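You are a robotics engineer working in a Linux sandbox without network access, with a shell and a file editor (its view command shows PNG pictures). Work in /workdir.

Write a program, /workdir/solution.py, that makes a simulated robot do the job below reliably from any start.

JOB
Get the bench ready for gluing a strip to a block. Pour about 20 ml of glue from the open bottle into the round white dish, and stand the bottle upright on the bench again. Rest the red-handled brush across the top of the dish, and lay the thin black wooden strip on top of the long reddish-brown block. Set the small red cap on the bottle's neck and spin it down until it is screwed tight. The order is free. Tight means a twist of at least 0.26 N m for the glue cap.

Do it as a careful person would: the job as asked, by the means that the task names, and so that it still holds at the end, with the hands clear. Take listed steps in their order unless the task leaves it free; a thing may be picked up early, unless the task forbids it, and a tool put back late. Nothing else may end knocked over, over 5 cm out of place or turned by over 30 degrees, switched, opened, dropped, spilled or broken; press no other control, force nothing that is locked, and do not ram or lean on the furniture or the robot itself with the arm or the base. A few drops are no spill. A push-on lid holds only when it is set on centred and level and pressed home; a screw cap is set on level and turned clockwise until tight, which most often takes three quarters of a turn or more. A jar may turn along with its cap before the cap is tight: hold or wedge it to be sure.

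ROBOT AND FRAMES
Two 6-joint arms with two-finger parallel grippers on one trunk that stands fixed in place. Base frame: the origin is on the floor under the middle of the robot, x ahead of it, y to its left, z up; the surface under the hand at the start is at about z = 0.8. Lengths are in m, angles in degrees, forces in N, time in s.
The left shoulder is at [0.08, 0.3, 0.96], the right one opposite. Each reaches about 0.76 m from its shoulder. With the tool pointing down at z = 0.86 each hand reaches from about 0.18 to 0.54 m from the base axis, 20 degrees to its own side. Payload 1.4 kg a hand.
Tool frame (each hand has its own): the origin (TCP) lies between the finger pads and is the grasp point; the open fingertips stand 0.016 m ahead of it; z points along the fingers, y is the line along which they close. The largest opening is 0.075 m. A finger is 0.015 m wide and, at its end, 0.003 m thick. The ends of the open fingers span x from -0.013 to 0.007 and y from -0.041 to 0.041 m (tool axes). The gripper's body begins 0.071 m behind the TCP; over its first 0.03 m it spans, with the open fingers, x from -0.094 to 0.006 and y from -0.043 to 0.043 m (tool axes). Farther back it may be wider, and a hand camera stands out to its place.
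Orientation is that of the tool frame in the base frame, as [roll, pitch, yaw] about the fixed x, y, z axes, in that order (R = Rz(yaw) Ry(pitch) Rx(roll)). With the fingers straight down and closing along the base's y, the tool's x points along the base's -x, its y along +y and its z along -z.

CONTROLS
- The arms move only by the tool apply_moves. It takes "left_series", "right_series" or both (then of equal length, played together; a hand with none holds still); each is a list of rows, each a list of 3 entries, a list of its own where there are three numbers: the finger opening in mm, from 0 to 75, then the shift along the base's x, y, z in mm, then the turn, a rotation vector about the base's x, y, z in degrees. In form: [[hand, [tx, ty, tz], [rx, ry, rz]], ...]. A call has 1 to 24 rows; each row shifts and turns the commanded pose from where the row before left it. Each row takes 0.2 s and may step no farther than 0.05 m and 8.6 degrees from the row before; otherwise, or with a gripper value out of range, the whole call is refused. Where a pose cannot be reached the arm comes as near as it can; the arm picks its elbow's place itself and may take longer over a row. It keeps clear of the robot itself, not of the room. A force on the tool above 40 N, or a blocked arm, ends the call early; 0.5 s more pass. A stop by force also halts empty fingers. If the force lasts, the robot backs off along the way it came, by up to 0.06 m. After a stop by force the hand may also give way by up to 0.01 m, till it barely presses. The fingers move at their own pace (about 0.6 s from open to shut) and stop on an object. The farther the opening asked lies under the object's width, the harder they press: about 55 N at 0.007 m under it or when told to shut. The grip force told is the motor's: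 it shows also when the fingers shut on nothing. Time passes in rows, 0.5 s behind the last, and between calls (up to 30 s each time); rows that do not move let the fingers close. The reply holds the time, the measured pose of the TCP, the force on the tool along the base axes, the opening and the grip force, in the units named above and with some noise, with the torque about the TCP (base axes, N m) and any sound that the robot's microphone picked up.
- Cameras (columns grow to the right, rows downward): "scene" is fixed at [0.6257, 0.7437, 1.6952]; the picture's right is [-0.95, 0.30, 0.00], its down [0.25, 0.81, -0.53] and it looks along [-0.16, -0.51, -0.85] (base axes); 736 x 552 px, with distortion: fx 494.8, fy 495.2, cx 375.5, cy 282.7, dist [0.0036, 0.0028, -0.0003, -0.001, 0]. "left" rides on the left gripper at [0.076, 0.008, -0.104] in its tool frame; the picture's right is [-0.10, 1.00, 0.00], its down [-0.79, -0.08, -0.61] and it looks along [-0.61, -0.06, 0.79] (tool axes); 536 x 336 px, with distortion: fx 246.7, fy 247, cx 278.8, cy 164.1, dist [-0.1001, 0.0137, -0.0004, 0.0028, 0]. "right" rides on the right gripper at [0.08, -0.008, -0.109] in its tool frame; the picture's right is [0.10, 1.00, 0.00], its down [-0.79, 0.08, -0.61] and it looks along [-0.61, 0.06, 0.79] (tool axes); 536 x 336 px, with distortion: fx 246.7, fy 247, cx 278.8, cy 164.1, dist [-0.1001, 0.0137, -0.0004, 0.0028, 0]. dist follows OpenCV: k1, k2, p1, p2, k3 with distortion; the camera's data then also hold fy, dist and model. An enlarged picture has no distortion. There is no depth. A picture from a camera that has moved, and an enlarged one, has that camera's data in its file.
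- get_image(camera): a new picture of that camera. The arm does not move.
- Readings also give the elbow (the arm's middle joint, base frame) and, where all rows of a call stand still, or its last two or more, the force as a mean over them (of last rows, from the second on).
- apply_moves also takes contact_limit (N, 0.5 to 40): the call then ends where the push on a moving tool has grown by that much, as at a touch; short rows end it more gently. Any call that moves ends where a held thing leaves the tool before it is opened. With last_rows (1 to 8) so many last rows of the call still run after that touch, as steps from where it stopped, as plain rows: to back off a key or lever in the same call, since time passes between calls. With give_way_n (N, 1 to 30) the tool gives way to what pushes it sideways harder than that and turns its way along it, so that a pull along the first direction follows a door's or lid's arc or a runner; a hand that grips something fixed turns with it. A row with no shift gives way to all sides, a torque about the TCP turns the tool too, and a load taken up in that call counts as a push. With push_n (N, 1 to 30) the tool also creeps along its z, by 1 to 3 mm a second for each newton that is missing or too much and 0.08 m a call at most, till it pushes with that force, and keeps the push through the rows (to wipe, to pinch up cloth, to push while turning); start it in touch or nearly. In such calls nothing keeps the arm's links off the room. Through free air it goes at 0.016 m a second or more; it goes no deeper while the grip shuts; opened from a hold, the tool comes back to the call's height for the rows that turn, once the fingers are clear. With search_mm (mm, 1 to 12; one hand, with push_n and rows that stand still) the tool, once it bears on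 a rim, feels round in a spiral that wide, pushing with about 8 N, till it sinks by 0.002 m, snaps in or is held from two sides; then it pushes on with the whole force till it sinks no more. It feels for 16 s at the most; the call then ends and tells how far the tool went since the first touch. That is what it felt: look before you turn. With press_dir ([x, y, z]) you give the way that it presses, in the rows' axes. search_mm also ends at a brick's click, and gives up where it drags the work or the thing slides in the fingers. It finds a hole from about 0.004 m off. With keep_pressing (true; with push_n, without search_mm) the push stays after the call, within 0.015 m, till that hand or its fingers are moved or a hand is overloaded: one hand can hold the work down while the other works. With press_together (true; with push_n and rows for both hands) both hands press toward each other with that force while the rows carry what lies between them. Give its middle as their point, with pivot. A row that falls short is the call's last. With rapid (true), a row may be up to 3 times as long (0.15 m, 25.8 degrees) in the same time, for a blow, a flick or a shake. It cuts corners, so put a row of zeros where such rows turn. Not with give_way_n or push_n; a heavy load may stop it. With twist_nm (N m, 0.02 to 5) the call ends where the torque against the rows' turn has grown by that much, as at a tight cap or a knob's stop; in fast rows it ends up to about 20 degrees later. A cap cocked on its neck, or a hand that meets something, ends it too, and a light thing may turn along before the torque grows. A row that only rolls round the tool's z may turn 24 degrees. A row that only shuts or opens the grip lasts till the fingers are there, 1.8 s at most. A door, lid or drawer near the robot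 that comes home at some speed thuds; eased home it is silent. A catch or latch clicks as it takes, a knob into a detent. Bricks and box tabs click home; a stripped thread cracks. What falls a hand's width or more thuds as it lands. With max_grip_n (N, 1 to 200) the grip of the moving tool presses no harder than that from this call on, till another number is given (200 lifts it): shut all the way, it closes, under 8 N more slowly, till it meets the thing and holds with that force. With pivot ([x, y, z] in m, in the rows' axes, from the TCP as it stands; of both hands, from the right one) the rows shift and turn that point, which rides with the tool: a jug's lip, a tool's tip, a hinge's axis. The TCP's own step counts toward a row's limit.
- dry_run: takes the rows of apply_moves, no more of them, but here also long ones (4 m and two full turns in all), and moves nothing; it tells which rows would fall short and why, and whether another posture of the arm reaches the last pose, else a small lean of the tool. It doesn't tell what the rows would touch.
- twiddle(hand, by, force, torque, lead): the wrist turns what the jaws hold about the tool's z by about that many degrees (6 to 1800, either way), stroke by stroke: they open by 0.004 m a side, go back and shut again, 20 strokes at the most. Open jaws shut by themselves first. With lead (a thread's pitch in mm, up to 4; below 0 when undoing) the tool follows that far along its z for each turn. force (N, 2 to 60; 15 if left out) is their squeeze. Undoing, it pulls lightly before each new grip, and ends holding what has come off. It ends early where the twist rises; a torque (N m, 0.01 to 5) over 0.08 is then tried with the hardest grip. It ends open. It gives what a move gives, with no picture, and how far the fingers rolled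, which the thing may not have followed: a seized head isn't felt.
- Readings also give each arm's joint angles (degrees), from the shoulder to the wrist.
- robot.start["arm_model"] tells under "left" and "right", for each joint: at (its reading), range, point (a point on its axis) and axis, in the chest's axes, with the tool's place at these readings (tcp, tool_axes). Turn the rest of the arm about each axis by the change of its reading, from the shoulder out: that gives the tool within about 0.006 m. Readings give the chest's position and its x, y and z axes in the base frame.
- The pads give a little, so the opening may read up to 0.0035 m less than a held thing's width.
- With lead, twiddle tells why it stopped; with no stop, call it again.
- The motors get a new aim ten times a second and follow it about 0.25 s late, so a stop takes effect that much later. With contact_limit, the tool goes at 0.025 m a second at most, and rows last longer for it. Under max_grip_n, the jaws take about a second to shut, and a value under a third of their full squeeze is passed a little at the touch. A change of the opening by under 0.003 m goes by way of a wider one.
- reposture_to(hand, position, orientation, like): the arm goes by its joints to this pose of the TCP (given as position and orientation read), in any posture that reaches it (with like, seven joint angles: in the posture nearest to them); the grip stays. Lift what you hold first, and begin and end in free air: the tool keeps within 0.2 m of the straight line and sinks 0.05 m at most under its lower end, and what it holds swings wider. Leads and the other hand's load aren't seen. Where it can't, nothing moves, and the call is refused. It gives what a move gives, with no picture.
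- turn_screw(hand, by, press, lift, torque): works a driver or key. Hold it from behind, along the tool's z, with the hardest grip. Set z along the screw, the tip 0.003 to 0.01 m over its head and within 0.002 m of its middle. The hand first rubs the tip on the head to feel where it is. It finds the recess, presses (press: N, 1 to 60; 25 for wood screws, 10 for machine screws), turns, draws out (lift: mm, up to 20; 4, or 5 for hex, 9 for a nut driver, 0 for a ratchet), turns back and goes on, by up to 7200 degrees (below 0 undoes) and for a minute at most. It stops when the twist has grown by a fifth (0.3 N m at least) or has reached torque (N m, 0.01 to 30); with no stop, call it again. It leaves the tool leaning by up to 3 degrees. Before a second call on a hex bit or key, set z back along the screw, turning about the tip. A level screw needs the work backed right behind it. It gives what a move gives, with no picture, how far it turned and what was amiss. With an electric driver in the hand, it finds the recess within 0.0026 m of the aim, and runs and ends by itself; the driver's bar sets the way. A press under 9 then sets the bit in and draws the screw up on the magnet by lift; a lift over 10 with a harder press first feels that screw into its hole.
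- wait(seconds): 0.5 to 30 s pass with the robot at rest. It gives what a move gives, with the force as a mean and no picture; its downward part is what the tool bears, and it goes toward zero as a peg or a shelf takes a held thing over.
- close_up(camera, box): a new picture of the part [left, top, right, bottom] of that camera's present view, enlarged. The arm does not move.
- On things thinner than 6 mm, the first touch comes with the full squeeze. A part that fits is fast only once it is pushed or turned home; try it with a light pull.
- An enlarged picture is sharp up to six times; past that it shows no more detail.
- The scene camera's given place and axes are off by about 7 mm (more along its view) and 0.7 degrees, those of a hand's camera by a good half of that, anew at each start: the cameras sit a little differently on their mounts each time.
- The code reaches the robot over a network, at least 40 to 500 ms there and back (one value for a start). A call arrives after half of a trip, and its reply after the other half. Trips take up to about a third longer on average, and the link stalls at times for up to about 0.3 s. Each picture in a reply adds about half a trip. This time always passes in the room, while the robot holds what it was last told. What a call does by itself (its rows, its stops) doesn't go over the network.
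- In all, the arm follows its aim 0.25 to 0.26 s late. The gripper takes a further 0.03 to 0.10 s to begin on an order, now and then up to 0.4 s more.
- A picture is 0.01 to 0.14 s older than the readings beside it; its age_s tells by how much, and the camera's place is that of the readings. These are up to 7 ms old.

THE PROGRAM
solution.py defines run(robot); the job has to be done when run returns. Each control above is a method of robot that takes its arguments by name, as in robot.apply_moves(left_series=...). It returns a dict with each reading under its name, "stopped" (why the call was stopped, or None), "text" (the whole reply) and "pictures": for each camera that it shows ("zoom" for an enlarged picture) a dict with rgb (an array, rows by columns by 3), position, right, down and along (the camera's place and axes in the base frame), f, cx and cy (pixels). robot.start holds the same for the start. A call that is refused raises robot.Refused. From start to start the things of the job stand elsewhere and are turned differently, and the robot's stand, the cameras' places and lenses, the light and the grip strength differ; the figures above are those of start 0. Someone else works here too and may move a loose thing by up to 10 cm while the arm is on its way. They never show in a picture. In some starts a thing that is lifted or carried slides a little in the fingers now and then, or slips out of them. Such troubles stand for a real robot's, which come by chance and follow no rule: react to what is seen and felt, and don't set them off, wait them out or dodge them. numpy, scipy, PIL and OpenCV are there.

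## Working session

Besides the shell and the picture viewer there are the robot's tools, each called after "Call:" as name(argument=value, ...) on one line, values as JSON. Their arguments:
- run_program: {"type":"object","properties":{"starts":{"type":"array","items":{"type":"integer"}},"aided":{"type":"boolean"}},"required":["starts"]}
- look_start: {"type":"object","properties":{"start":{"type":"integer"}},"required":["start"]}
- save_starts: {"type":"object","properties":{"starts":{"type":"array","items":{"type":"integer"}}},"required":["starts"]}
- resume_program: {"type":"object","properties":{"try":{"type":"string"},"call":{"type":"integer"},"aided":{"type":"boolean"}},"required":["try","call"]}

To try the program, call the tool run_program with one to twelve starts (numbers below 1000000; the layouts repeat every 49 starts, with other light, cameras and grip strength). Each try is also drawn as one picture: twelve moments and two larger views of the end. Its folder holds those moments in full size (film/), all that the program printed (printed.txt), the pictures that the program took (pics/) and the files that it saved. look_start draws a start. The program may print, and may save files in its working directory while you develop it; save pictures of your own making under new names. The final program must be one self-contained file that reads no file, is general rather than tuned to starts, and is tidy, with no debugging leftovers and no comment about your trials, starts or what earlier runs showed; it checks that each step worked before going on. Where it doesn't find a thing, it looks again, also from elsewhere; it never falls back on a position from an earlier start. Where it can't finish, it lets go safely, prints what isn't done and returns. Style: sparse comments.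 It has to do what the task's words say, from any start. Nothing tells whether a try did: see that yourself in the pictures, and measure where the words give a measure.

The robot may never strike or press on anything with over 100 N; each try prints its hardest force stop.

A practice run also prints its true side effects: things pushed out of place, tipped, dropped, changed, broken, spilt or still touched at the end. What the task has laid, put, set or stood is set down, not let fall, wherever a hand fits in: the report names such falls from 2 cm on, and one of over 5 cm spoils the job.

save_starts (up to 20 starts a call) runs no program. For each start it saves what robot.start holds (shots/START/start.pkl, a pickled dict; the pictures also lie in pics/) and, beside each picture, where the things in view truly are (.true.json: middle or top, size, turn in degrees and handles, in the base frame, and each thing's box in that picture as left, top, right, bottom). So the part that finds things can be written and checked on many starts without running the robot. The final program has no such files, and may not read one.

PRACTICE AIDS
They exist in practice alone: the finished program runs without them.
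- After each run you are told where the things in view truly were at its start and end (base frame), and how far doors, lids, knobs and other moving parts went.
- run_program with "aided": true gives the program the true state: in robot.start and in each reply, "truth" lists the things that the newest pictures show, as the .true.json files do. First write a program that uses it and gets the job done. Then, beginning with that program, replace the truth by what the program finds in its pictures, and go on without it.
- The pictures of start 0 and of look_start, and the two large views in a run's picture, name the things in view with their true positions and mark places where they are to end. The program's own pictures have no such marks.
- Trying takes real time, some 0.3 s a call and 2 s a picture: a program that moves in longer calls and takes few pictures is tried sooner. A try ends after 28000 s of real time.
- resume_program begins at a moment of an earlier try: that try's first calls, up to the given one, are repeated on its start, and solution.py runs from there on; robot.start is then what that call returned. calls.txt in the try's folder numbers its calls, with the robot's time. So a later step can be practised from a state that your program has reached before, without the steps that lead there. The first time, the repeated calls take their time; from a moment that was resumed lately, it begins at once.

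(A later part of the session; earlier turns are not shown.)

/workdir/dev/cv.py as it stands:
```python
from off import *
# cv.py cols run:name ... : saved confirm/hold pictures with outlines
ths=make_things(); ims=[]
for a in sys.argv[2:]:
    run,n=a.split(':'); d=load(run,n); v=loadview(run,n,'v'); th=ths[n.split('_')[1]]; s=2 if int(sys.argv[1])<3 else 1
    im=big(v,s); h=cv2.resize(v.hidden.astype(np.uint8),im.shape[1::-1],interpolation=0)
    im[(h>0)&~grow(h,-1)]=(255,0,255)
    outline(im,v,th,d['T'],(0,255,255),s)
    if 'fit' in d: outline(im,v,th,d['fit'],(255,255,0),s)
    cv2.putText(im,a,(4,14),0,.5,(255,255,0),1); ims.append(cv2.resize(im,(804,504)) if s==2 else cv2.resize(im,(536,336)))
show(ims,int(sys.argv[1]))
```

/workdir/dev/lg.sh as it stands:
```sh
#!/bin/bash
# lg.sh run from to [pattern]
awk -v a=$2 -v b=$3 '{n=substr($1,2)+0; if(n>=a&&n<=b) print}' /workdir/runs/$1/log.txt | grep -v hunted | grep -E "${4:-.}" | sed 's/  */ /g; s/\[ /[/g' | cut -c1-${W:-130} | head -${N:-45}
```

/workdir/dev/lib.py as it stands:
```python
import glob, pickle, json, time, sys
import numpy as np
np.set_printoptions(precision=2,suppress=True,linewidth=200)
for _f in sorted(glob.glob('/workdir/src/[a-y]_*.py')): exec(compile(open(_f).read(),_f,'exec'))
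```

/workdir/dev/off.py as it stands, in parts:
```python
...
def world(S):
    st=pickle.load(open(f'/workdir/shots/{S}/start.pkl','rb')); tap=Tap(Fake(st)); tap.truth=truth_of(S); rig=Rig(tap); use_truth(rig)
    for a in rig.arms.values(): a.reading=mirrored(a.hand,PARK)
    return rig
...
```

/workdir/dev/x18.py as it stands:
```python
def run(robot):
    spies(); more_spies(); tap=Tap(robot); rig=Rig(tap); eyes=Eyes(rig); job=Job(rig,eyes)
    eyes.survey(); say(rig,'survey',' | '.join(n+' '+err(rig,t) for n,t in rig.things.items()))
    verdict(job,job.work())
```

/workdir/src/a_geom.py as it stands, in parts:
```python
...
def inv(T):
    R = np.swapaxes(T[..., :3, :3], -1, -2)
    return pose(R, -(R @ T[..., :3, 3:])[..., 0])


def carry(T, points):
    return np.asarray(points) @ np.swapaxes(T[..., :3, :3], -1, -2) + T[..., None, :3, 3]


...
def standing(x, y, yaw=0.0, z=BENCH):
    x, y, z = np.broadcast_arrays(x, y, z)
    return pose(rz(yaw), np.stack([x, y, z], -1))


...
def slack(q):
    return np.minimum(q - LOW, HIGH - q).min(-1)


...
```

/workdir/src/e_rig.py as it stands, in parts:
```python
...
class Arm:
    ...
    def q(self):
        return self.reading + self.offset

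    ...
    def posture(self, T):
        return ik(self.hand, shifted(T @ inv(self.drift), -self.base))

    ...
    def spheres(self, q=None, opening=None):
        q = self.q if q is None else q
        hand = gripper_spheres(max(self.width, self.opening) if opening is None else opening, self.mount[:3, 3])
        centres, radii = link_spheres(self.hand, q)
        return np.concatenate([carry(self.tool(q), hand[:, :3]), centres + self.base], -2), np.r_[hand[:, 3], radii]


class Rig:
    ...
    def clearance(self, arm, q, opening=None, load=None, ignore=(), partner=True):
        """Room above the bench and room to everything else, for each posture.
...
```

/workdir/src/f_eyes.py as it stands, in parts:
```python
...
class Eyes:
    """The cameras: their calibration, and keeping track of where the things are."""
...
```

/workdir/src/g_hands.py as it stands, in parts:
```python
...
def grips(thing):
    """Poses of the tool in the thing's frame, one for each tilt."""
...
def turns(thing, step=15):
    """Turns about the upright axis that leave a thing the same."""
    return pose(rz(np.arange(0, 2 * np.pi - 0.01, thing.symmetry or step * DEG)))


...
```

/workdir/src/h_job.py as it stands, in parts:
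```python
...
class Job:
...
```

```bash
cd /workdir/dev; python cv.py 2 041_start0:h131_cap 041_start0:h143_cap; sed -n 126,166p ../runs/041_start0/calls.txt | awk '{printf "%s:%s ", $1, substr($4,1,3)}'; echo; ./lg.sh 041_start1 121 150; python - <<'E'
from off import *
rig=world(5); job=Job(rig,Eyes(rig)); L=rig.arms['left']; b=job.bottle
T=standing(.45,.1,0)@turns(b,30)@grips(b)[0]; q=L.posture(T); ok=slack(q)>0; print(rig.clearance(L,q[ok],.075,(None,None),(b,))[0]*1000)
c,r=L.spheres(q[ok][0]); k=np.argsort(c[:,2]-r)[:4]; print(carry(inv(T[ok][0]),c[k])*1000,r[k],(c[k,2]-r[k]-.8)*1000)
E
```

```text
126:app 127:get 128:app 129:get 130:app 131:get 132:app 133:app 134:app 135:app 136:app 137:app 138:app 139:app 140:app 141:app 142:app 143:get 144:app 145:app 146:app 147:app 148:app 149:app 150:app 151:app 152:app 153:app 154:app 155:app 156:app 157:app 158:app 159:app 160:app 161:app 162:app 163:app 164:app 165:get 166:clo 
[121 190s] hold cap 0.97 change [1.1 -0.1 -0.7] [0. -0. 0.] belief [1.9 0.5 0. ] lean 0/0 w 0.0273
[121 190s] grasp left cap tilt 30 x -1 True [1.9 0.5 0. ] lean 0/0 w 0.0273 drift [0.5 -1.3 -1. ]
[123 192s] hold cap 0.97 change [0.2 -0.1 -0.2] [-0. -0. 0.] belief [1.8 0.1 -0.1] lean 0/0 w 0.0273
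[125 198s] hold cap 0.90 change [0.5 -0.1 0.8] [0. -4. 0.] belief [2.3 -1. -1.9] lean 0/4 w 0.0273
[125 198s] confirm strip 0.98 0.98 bare 0.14 [0.8 1. 0.5] -0d lean 0/0 was [0.9 1.8 0.5] -0d lean 0/0
[127 202s] hold cap 0.87 change [0.2 0. -0. ] [0. -1. 0.] belief [1.8 -0.8 -0.9] lean 0/0 w 0.0273
[127 202s] confirm strip 0.95 0.99 bare 0.13 [0.8 1. 0.5] -1d lean 0/0 was [0.9 1.8 0.5] -0d lean 0/0
[139 219s] lowered [-1. 0.8 0.5] [2.2 -0.7 -0.5] lean 0/1
[143 223s] confirm strip 0.95 0.97 bare 0.15 [0.8 0.6 0.5] -0d lean 0/0 was [0.9 1.8 0.5] -0d lean 0/0
[143 223s] released left
[143 223s] END set_cap
[143 223s] BEGIN tighten
[6.38 6.38 6.38]
[[-94.   62.5 -46. ]
 [-94.   37.5 -46. ]
 [-94.  -37.5 -46. ]
 [-94.  -62.5 -46. ]] [0. 0. 0. 0.] [6.38 6.38 6.38 6.38]
```

View /tmp/v.png

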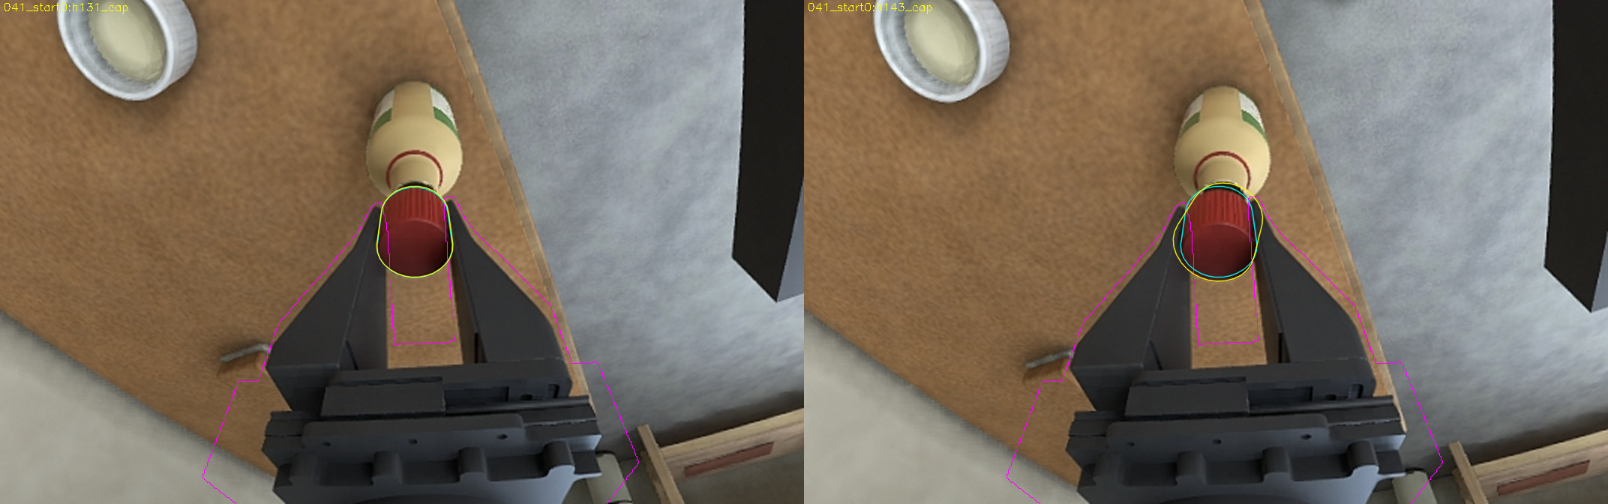

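```bash
cd /workdir; wc -l src/*.py dev/tools.py dev/xc.py dev/x18.py; cat dev/build.sh dev/lg.sh; cat src/a_geom.py src/d_things.py
```

```text
   197 src/a_geom.py
   221 src/b_view.py
    69 src/c_body.py
   263 src/d_things.py
   255 src/e_rig.py
   340 src/f_eyes.py
   307 src/g_hands.py
   335 src/h_job.py
     6 src/z_run.py
    80 dev/tools.py
    39 dev/xc.py
     4 dev/x18.py
  2116 total
#!/bin/bash
# build.sh [experiment]: solution.py = src parts (+ dev tools + experiment)
cd /workdir
if [ -z "$1" ]; then cat src/[a-z]_*.py > solution.py; else cat src/[a-y]_*.py dev/tools.py dev/xc.py dev/$1.py > solution.py; fi
python -m py_compile solution.py
#!/bin/bash
# lg.sh run from to [pattern]
awk -v a=$2 -v b=$3 '{n=substr($1,2)+0; if(n>=a&&n<=b) print}' /workdir/runs/$1/log.txt | grep -v hunted | grep -E "${4:-.}" | sed 's/  */ /g; s/\[ /[/g' | cut -c1-${W:-130} | head -${N:-45}
"""Pour glue into the dish, cap the bottle, lay the strip on the block and rest the brush on the dish.

The arms' readings are off by degrees, so the bench's cork is mapped first and every
hand picture is located on that map. Things are found by fitting their shapes to the pictures.
"""
import copy

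import cv2
import numpy as np
from scipy.optimize import least_squares
from scipy.spatial.distance import cdist
from scipy.spatial.transform import Rotation

DEG = np.pi / 180
BENCH = 0.8
UP = np.array([0.0, 0.0, 1.0])


class Trouble(Exception):
    """A step could not be done as planned."""


# ---------------------------------------------------------------- geometry

def turn(axis, angle):
    angle = np.asarray(angle, float)
    i, j = (axis + 1) % 3, (axis + 2) % 3
    R = np.zeros(angle.shape + (3, 3))
    R[..., axis, axis] = 1
    R[..., i, i] = R[..., j, j] = np.cos(angle)
    R[..., j, i] = np.sin(angle)
    R[..., i, j] = -R[..., j, i]
    return R


def rx(angle):
    return turn(0, angle)


def ry(angle):
    return turn(1, angle)


def rz(angle):
    return turn(2, angle)


def pose(R=np.eye(3), p=(0, 0, 0)):
    R, p = np.asarray(R, float), np.asarray(p, float)
    T = np.zeros(np.broadcast_shapes(R.shape[:-2], p.shape[:-1]) + (4, 4))
    T[..., :3, :3], T[..., :3, 3], T[..., 3, 3] = R, p, 1
    return T


def inv(T):
    R = np.swapaxes(T[..., :3, :3], -1, -2)
    return pose(R, -(R @ T[..., :3, 3:])[..., 0])


def carry(T, points):
    return np.asarray(points) @ np.swapaxes(T[..., :3, :3], -1, -2) + T[..., None, :3, 3]


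def shifted(T, by):
    return pose(p=by) @ T


def rotvec(R):
    return Rotation.from_matrix(R).as_rotvec()


def spin(vector):
    return Rotation.from_rotvec(vector).as_matrix()


def nudge(x):
    return pose(spin(x[..., 3:]), x[..., :3])


def gap(A, B):
    """Distance and angle between poses."""
    trace = np.einsum("...ij,...ij", A[..., :3, :3], B[..., :3, :3])
    return (np.linalg.norm(A[..., :3, 3] - B[..., :3, 3], axis=-1),
            np.arccos(np.clip((trace - 1) / 2, -1, 1)))


def blend(A, B, t):
    t = np.asarray(t, float)[:, None]
    R = spin(t * rotvec(B[:3, :3] @ A[:3, :3].T)) @ A[:3, :3]
    return pose(R, A[:3, 3] + t * (B[:3, 3] - A[:3, 3]))


def standing(x, y, yaw=0.0, z=BENCH):
    x, y, z = np.broadcast_arrays(x, y, z)
    return pose(rz(yaw), np.stack([x, y, z], -1))


def heading(T):
    return np.arctan2(T[..., 1, 0], T[..., 0, 0])


def lean(T):
    return np.arccos(np.clip(T[..., 2, 2], -1, 1))


def wrap(angle):
    return (angle + np.pi) % (2 * np.pi) - np.pi


def unit(v):
    return v / np.maximum(np.linalg.norm(v, axis=-1, keepdims=True), 1e-12)


def mesh(*axes):
    return [a.ravel() for a in np.meshgrid(*axes, indexing="ij")]


def solve(misfit, spread, rounds=6):
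    """Gauss-Newton for unknowns of a given spread about zero; large misfits count less in later rounds."""
    x = np.zeros(len(spread))
    for k in range(rounds):
        errors = misfit(x)
        weight = (1 + (k > 1) * (errors / 2) ** 2) ** -0.5
        slopes = np.array([misfit(x + step) - errors for step in np.diag(spread * 1e-3)]) * weight * 1e3
        x = x - spread * np.linalg.solve(slopes @ slopes.T + np.eye(len(x)), slopes @ (errors * weight) + x / spread)
    return x


def pointing(azimuth, tilt, side=0.0):
    """Tool axes: fingers down, swung by tilt toward azimuth (camera behind for tilt > 0)."""
    return rz(azimuth) @ rx(side) @ ry(np.pi - np.asarray(tilt, float))


# ---------------------------------------------------------------- kinematics

SIDE = {"left": 1, "right": -1}
UPPER_ARM, FOREARM, WRIST, ELBOW_BEND = 0.264, 0.2522, 0.074, 13.76 * DEG
TOOL = np.array([0.044, 0.0, 0.1665])
LOW = np.array([-110, -85, 24, -88, -88, -118]) * DEG
HIGH = np.array([110, 115, 172, 88, 88, 118]) * DEG


def arm_base(hand):
    return np.array([0.06, 0.3 * SIDE[hand], 0.96])


def links(hand, q):
    """Shoulder, elbow, wrist pitch joint, wrist centre, wrist link axes and tool pose."""
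    q = np.moveaxis(np.asarray(q, float), -1, 0)
    R = rz(q[0])
    shoulder = arm_base(hand) + 0.02 * R[..., 0]
    elbow = shoulder + UPPER_ARM * (R @ ry(q[1]))[..., 2]
    pitch = elbow + FOREARM * (R @ ry(q[1] + q[2] - ELBOW_BEND))[..., 2]
    W = R @ ry(q[1] + q[2] + q[3])
    centre = pitch + WRIST * W[..., 2]
    R = W @ rx(q[4]) @ rz(q[5])
    return shoulder, elbow, pitch, centre, W, pose(R, centre + R @ TOOL)


def fk(hand, q):
    return links(hand, q)[-1]


def ik(hand, T):
    """Joint angles; out of reach, the elbow comes out straight and so beyond its limit."""
    w = T[..., :3, 3] - T[..., :3, :3] @ TOOL - arm_base(hand)
    q0 = np.arctan2(w[..., 1], w[..., 0])
    M = rz(-q0) @ T[..., :3, :3]
    s = np.arctan2(M[..., 0, 2], M[..., 2, 2])
    s = np.where(s < -np.pi / 2, s + 2 * np.pi, s)
    r = np.hypot(w[..., 0], w[..., 1]) - 0.02 - WRIST * np.sin(s)
    z = w[..., 2] - WRIST * np.cos(s)
    c = np.clip((r * r + z * z - UPPER_ARM ** 2 - FOREARM ** 2) / (2 * UPPER_ARM * FOREARM), -1, 1)
    e = np.arccos(c)
    q1 = np.arctan2(r, z) - np.arctan2(FOREARM * np.sin(e), UPPER_ARM + FOREARM * c)
    q2 = e + ELBOW_BEND
    return np.stack([q0, q1, q2, s - q1 - q2, -np.arcsin(np.clip(M[..., 1, 2], -1, 1)),
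                     np.arctan2(M[..., 1, 0], M[..., 1, 1])], -1)


def slack(q):
    return np.minimum(q - LOW, HIGH - q).min(-1)


def read_pose(reply, hand):
    R = Rotation.from_euler("xyz", reply[hand + "_orientation"], degrees=True).as_matrix()
    return pose(R, reply[hand + "_position"])


def read_joints(reply, hand):
    q = ik(hand, read_pose(reply, hand))
    if q[2] > ELBOW_BEND + 6 * DEG and abs(q[4]) < 84 * DEG:
        return q
    a, s = np.array(reply[hand + "_joint angles"])[[0, 1, 3, 4, 5, 6]] * DEG, -SIDE[hand]
    return np.array([s * a[0], a[1], a[2], a[3], s * (a[4] - np.pi / 2), s * a[5]])


# ---------------------------------------------------------------- the things

def lathe(*rings, count=28):
    angle = np.arange(count) * 2 * np.pi / count
    return np.vstack([np.c_[r * np.cos(angle), r * np.sin(angle), np.full(count, z)] for r, z in rings]) / 1000


def slab(outline, *layers):
    """A shape symmetric about z = 8 mm; each layer is a half thickness and how far it stays inside the outline."""
    start = outline[0][0]
    return np.array([[max(x, start + inset * (start < -80)), side * max(y - inset, 0), 8 + way * half]
                     for x, y in outline for half, inset in layers for side in (1, -1) for way in (1, -1)]) / 1000


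def facing_up(x, y, z):
    points = box(x, y, [z])
    return points, np.tile(UP, (len(points), 1))


def facing_out(*rings, rise=0.0):
    points = lathe(*rings, count=14)
    return points, unit(unit(points * [1, 1, 0]) + rise * UP)


def sides(x, y, z):
    along, across = np.linspace(-0.8, 0.8, 5) * x, np.linspace(-0.8, 0.8, 5) * y
    return (np.vstack([box(along, [-y], [z]), box(along, [y], [z]), box([-x], across, [z]), box([x], across, [z])]),
            np.repeat([[0, -1.0, 0], [0, 1, 0], [-1, 0, 0], [1, 0, 0]], 5, 0))


def outward(view, T, points, tangents):
    """Pixels of points on a closed curve and its outward normals in the picture."""
    uv = view.project(carry(T, points))
    along = unit(view.project(carry(T, points + 1e-3 * tangents)) - uv)
    normal = np.c_[along[:, 1], -along[:, 0]]
    return uv, normal * np.sign((normal * (uv - uv.mean(0))).sum(1))[:, None]


def summit(merit, height, steps):
    """Per row, the middle of the peak of height around the best merit, and the index of that."""
    best = np.clip(np.argmax(merit, 1), 3, merit.shape[1] - 4)
    row, around = np.arange(len(best)), best[:, None] + np.arange(-3, 4)
    top = height[row[:, None], around]
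    weight = np.maximum(top - 0.6 * top.max(1, keepdims=True), 0) + 1e-6
    return (weight * steps[around]).sum(1) / weight.sum(1), (row, best)


class Thing:
    """Convex parts (for outlines), colour probes (for finding) and a size; x is its length."""

    def __init__(self, name, size, symmetry, parts, probes, seed, ring=None, seat=None):
        self.name, self.size, self.symmetry = name, np.array(size) / 1000, symmetry * DEG
        self.seat = (seat or size[2]) / 1000
        self.parts, self.probes, self.ring = parts, probes, ring
        self.seed = seed[0], np.array(seed[1]) / 1000
        self.round = symmetry == 0
        self.T = self.support = None
        self.lost = False
        x, y, z = size[0] / 2, size[1] / 2, size[2]
        self.fence = facing_out((x + 5, 0)) if self.round else sides(x + 5, y + 5, 0)
        self.skin = np.vstack([part for _, part in parts]) if self.round else box(
            np.linspace(-x, x, int(x / 7) + 1), [-y, y], [0, z])

    @property
    def place(self):
        return self.T[:3, 3]

    @property
    def level(self):
        """The height of what it lies on."""
        return BENCH + (self.support.seat if self.support else 0)

    @property
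    def known(self):
        return self.T is not None and not self.lost

    def distance(self, points, T=None):
        local = carry(inv(self.T if T is None else T), points)
        height = abs(local[..., 2] - self.size[2] / 2) - self.size[2] / 2
        if self.round:
            radius = self.size[0] / 2
            if self.name == "bottle":
                radius = np.interp(local[..., 2], [0.07, 0.091], [radius, 0.0145])
            out = [np.hypot(local[..., 0], local[..., 1]) - radius, height]
        else:
            out = [abs(local[..., 0]) - self.size[0] / 2, abs(local[..., 1]) - self.size[1] / 2, height]
        return np.linalg.norm(np.maximum(out, 0), axis=0) + np.minimum(np.max(out, 0), 0)

    def silhouette(self, view, T=None):
        T = self.T if T is None else T
        if view.depth(carry(T, self.skin)).min() < 0.02:
            return np.zeros(view.shape, bool)
        return fill(view.shape, [view.project(carry(T, part)) for _, part in self.parts]) > 0

    def score(self, view, poses, ground=None):
        """How well the colours fit at each pose, and how much of the thing is in sight there."""
        def probe(points, normals, image, cull=True):
            world = carry(poses, points)
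            uv = view.project(world)
            front = (unit(view.T[:3, 3] - world) * carry(pose(poses[:, :3, :3]), normals)).sum(-1) > 0.15
            front |= not cull
            return sample(image, uv), front & view.shows(uv), front

        total, shown, count = np.ones(len(poses)), 0, 0
        for colour, (points, normals) in self.probes:
            value, seen, front = probe(points, normals, view.colour(colour))
            total *= np.where(seen.any(1), (value * seen).sum(1) / np.maximum(seen.sum(1), 1) + 0.02, 0.7)
            shown, count = shown + seen.sum(1), count + front.sum(1)
        total **= 1 / len(self.probes)
        if ground is not None:
            points, normals = self.fence
            low, seen_low, _ = probe(points, normals, ground, False)
            high, seen_high, _ = probe(points + self.size * UP, normals, ground, False)
            free = np.where(seen_low & seen_high, 0.15 + 0.85 * np.maximum(low, high), 0.8)
            total *= free.mean(1) ** 2
        return total, shown / np.maximum(count, 1)

    def edges(self, view, T, reach):
        """Rows of model point, image normal and the edge seen near it; and how many were sought."""
        span = (reach * view.scale(carry(T, self.size * UP / 2)[0]) + 5.5) // 1
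        steps = np.arange(-span, span + 0.1, 0.5)
        bias = np.exp(-0.5 * (steps[6:-6] / span) ** 2)
        outlines = [view.project(carry(T, part)).astype(np.float32) for _, part in self.parts]
        hulls = [cv2.convexHull(uv, returnPoints=False)[:, 0] for uv in outlines]
        rows, count = [np.zeros((0, 7))], 0
        for k, ((colour, part), hull) in enumerate(zip(self.parts, hulls)):
            if colour is None:
                continue
            a, b = part[hull], part[np.roll(hull, -1)]
            length = np.linalg.norm(outlines[k][np.roll(hull, -1)] - outlines[k][hull], axis=1)
            at = np.r_[0, np.cumsum(length)]
            where = np.linspace(0, at[-1], int(np.clip(at[-1] / 3, 24, 110)), endpoint=False) + 0.01
            i = np.clip(np.searchsorted(at, where) - 1, 0, len(a) - 1)
            points = a[i] + ((where - at[i]) / np.maximum(length[i], 1e-6))[:, None] * (b[i] - a[i])
            uv, normal = outward(view, T, points, unit(b[i] - a[i]))
            keep = view.shows(uv, 3) & view.shows(uv + 3 * normal) & view.shows(uv - 3 * normal)
            for j, other in enumerate(hulls):
                if j != k:
                    keep &= [cv2.pointPolygonTest(outlines[j][other], p, True) < -2 for p in (uv + 2.5 * normal).tolist()]
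            if keep.any():
                line = uv[keep, None] + steps[:, None] * normal[keep, None]
                seen, own = sample(view.contrast(), line), sample(view.colour(colour), line)
                if self.name in ("block", "strip", "cap"):
                    own = np.maximum(own, sample(view.colour("shade"), line))
                slope = np.linalg.norm(seen[:, 8:-4] - seen[:, 4:-8], axis=-1)
                sharp = slope * (own[:, :-12] + 0.05) * view.shows(line[:, 6:-6])
                beyond = (1.15 - own[:, 12:]) * (1 + sample(view.colour("cork"), line[:, 12:]))
                found, best = summit(sharp * beyond * bias, slope, steps[6:-6])
                rows.append(np.c_[points[keep], normal[keep], uv[keep] + found[:, None] * normal[keep]][sharp[best] > 16])
                count += keep.sum()
        if self.ring and view.scale(carry(T, self.size * UP)[0]) > 1100:
            points = lathe(self.ring, count=72)
            uv, normal = outward(view, T, points, unit(np.cross(UP, points)))
            keep = view.shows(uv, 3) & (unit(points[:, :2]) @ unit(carry(inv(T), view.T[:3, 3])[0, :2]) > -0.1)
            if keep.any():
                red = sample(view.tone[..., 0], uv[keep, None] + steps[:, None] * normal[keep, None])
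                red = red[:, 6:-6] - red.min(1, keepdims=True)
                found, best = summit(red * bias, red, steps[6:-6])
                rows.append(np.c_[points[keep], normal[keep], uv[keep] + found[:, None] * normal[keep]][red[best] > 0.15])
                count += keep.sum()
        return np.vstack(rows), count

    def refine(self, views, place, prior, reaches=(0.005, 0.002, 0.001)):
        """Fit place(x) to the outline; prior holds the spread of each unknown. Returns pose and support."""
        x, support = np.zeros(len(prior)), 0.0
        for reach in reaches:
            data = [(view, *self.edges(view, place(x), reach)) for view in views]
            if sum(len(rows) for _, rows, _ in data) < 10:
                return place(x), 0.0

            depths = [view.depth(carry(place(x), rows[:, :3])) * max(1, view.scale(place(x)[:3, 3]) * 0.0005) for view, rows, _ in data]
            firm = np.sqrt(max(sum(map(len, depths)) / 30, 1)) / np.asarray(prior)

            def misfit(x):
                errors = []
                for (view, rows, _), depth in zip(data, depths):
                    points = carry(place(x), rows[:, :3])
                    errors.append(((view.project(points) - rows[:, 5:]) * rows[:, 3:5]).sum(1) * view.depth(points) / depth)
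                return np.concatenate(errors + [x * firm])
            fit = least_squares(misfit, x, x_scale=np.asarray(prior), loss="cauchy" if reach < 0.003 else "soft_l1",
                                f_scale=0.8, xtol=1e-3, ftol=1e-4)
            x = fit.x
            support = (abs(fit.fun[:-len(x)]) < 1.6).sum() / sum(count for _, _, count in data)
        return place(x), support

    def fit_flat(self, views, start, reaches=(0.007, 0.004, 0.002, 0.001), spread=0.02):
        return self.refine(views, lambda x: start @ standing(x[0], x[1], x[2], 0),
                           [spread, spread, 1e-3 if self.round else 15 * spread], reaches)

    def bare(self, view, T):
        """The share of its outline that shows only the surface it should lie on."""
        parts = [fill(view.shape, [view.project(carry(T, part))]).astype(int) * (1 if colour else -9) for colour, part in self.parts]
        inside = grow(np.sum(parts, 0) > 0, -1 - 0.0005 * view.scale(T[:3, 3])) & ~view.hidden
        under = np.maximum(view.colour("cork"), view.colour("maroon") * (self.support is not None and not self.support.round))
        return under[inside].mean() if inside.any() else 0.0

    def find(self, view, low, high, z, ground):
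        """The best pose lying flat at height z between two corners, with its merit; None if unseen."""
        colour, seed = self.seed
        v, u = np.nonzero((view.colour(colour) > 0.5) & ~view.hidden)
        if len(u) < 12:
            return None
        thin = np.random.default_rng(0).permutation(len(u))[:20000]
        spots = on_plane(view.T, view.rays(np.c_[u, v][thin]), z + seed[2])[:, :2]
        spots = spots[(spots > low + seed[0]).all(1) & (spots < high - seed[0]).all(1)]
        if not len(spots):
            return None
        cell = 0.004 if self.size[1] < 0.04 else 0.006
        if self.name == "felt":
            spots = (spots[::len(spots) // 1500 + 1, None] + box([-35, -18, 0, 18, 35], [-35, -18, 0, 18, 35], [0])[:, :2]).reshape(-1, 2)
        spots = np.unique(np.round(spots / cell), axis=0)[:, None] * cell
        yaw = np.arange(0, max(self.symmetry - 1e-6, 1e-6), 9 * DEG)
        centres = spots[::len(spots) * len(yaw) // 30000 + 1] - seed[0] * np.c_[np.cos(yaw), np.sin(yaw)]
        poses = standing(centres[..., 0], centres[..., 1], yaw, z).reshape(-1, 4, 4)
        if len(poses) > 3000:
            rough = view.project(carry(poses, self.probes[0][1][0][::2]))
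            poses = poses[np.argsort(-sample(view.colour(self.probes[0][0]), rough).mean(1))[:6000]]
        score, shown = self.score(view, poses, ground)
        score *= ramp(shown, 0.2, 0.7)
        best = None
        for _ in range(3):
            k = np.argmax(score)
            if score[k] < 0.25 or best and score[k] < best[1] ** 2:
                break
            score[np.linalg.norm(poses[:, :2, 3] - poses[k, :2, 3], axis=1) < 0.025] = 0
            T, support = self.fit_flat([view], poses[k])
            fit, sight = self.score(view, T[None], ground)
            merit = np.sqrt(fit[0]) * support * ramp(sight[0], 0.2, 0.7)
            if best is None or merit > best[1]:
                best = T, merit
        return best if best and best[1] > 0.35 else None


def make_things():
    """The things, tall and large ones first."""
    bulb = [(-82.5, 3), (-80, 8), (-75, 12.5), (-66, 15), (-56, 14), (-38, 9.5)]
    things = [
        Thing("bottle", (53, 53, 114), 0,
              [("label", lathe((26, 1), (26.8, 4), (26.8, 70), (24.7, 75), (14, 88))), ("label", lathe((11.6, 88), (11.6, 113.5)))],
              [("cream", facing_out((23, 77), (18, 83), rise=0.8)), ("label", facing_out((26.5, 15), (26.5, 35), (26.5, 58))),
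               ("neck", facing_out((11.5, 97), (11.5, 108)))], ("cream", (0, 0, 80)), ring=(13.8, 88), seat=96),
        Thing("dish", (69, 69, 35), 0, [("grey", lathe((31.5, 0.5), (33.3, 4), (34.8, 28), (35, 34.7)))],
              [("grey", (lathe((31.5, 35), (18, 35), count=14), np.tile(UP, (28, 1)))), ("grey", facing_out((33, 8), (33.5, 22)))],
              ("grey", (0, 0, 35)), seat=33),
        Thing("block", (195, 60, 18), 180, [("maroon", box([-97.5, 97.5], [-30, 30], [0, 18]))],
              [("maroon", facing_up(np.linspace(-90, 90, 7), [-23, 0, 23], 18))], ("maroon", (0, 0, 18))),
        Thing("brush", (165, 30, 16), 360,
              [("red", slab(bulb, (1.5, 0), (5, 3), (6.5, 8))), ("red", slab([(-40, 9.5), (-8, 9.5)], (2, 0), (5, 2.5))),
               ("grey", slab([(-8, 12), (28, 12)], (3, 0), (6, 2.5))),
               ("black", np.vstack([slab([(28, 12.3), (76, 13.3)], (3, 0), (5.5, 2)), slab([(82.5, 13)], (2, 0))]))],
              [("red", facing_up([-76, -58, -48, -38, -28, -16], [-5, 0, 5], 12)), ("grey", facing_up([0, 10, 20], [-7, 0, 7], 14)),
               ("black", facing_up([38, 55, 72], [-7, 0, 7], 13))], ("red", (-45, 0, 12))),
        Thing("cap", (29, 29, 24), 0, [("red", lathe((14.5, 0), (14.5, 22.5), (13.5, 24)))],
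              [("red", (lathe((11, 24), (5, 24), count=8), np.tile(UP, (16, 1)))), ("red", facing_out((14.5, 4), (14.5, 14)))],
              ("red", (0, 0, 20))),
        Thing("strip", (89, 20, 7), 180, [("ebony", box([-44.2, 44.2], [-9.7, 9.7], [0, 6.9]))],
              [("ebony", facing_up(np.linspace(-40, 40, 7), [-6, 0, 6], 7))], ("ebony", (0, 0, 7))),
        Thing("felt", (70, 50, 30), 180, [("grey", box([-34, 34], [-24, 24], [1, 7])), (None, box([-33, 33], [-23, 23], [7, 30]))],
              [("grey", sides(35, 25, 4)), ("cork", facing_up([-22, 0, 22], [-14, 14], 30))], ("grey", (0, 0, 4))),
    ]
    return {thing.name: thing for thing in things}
```

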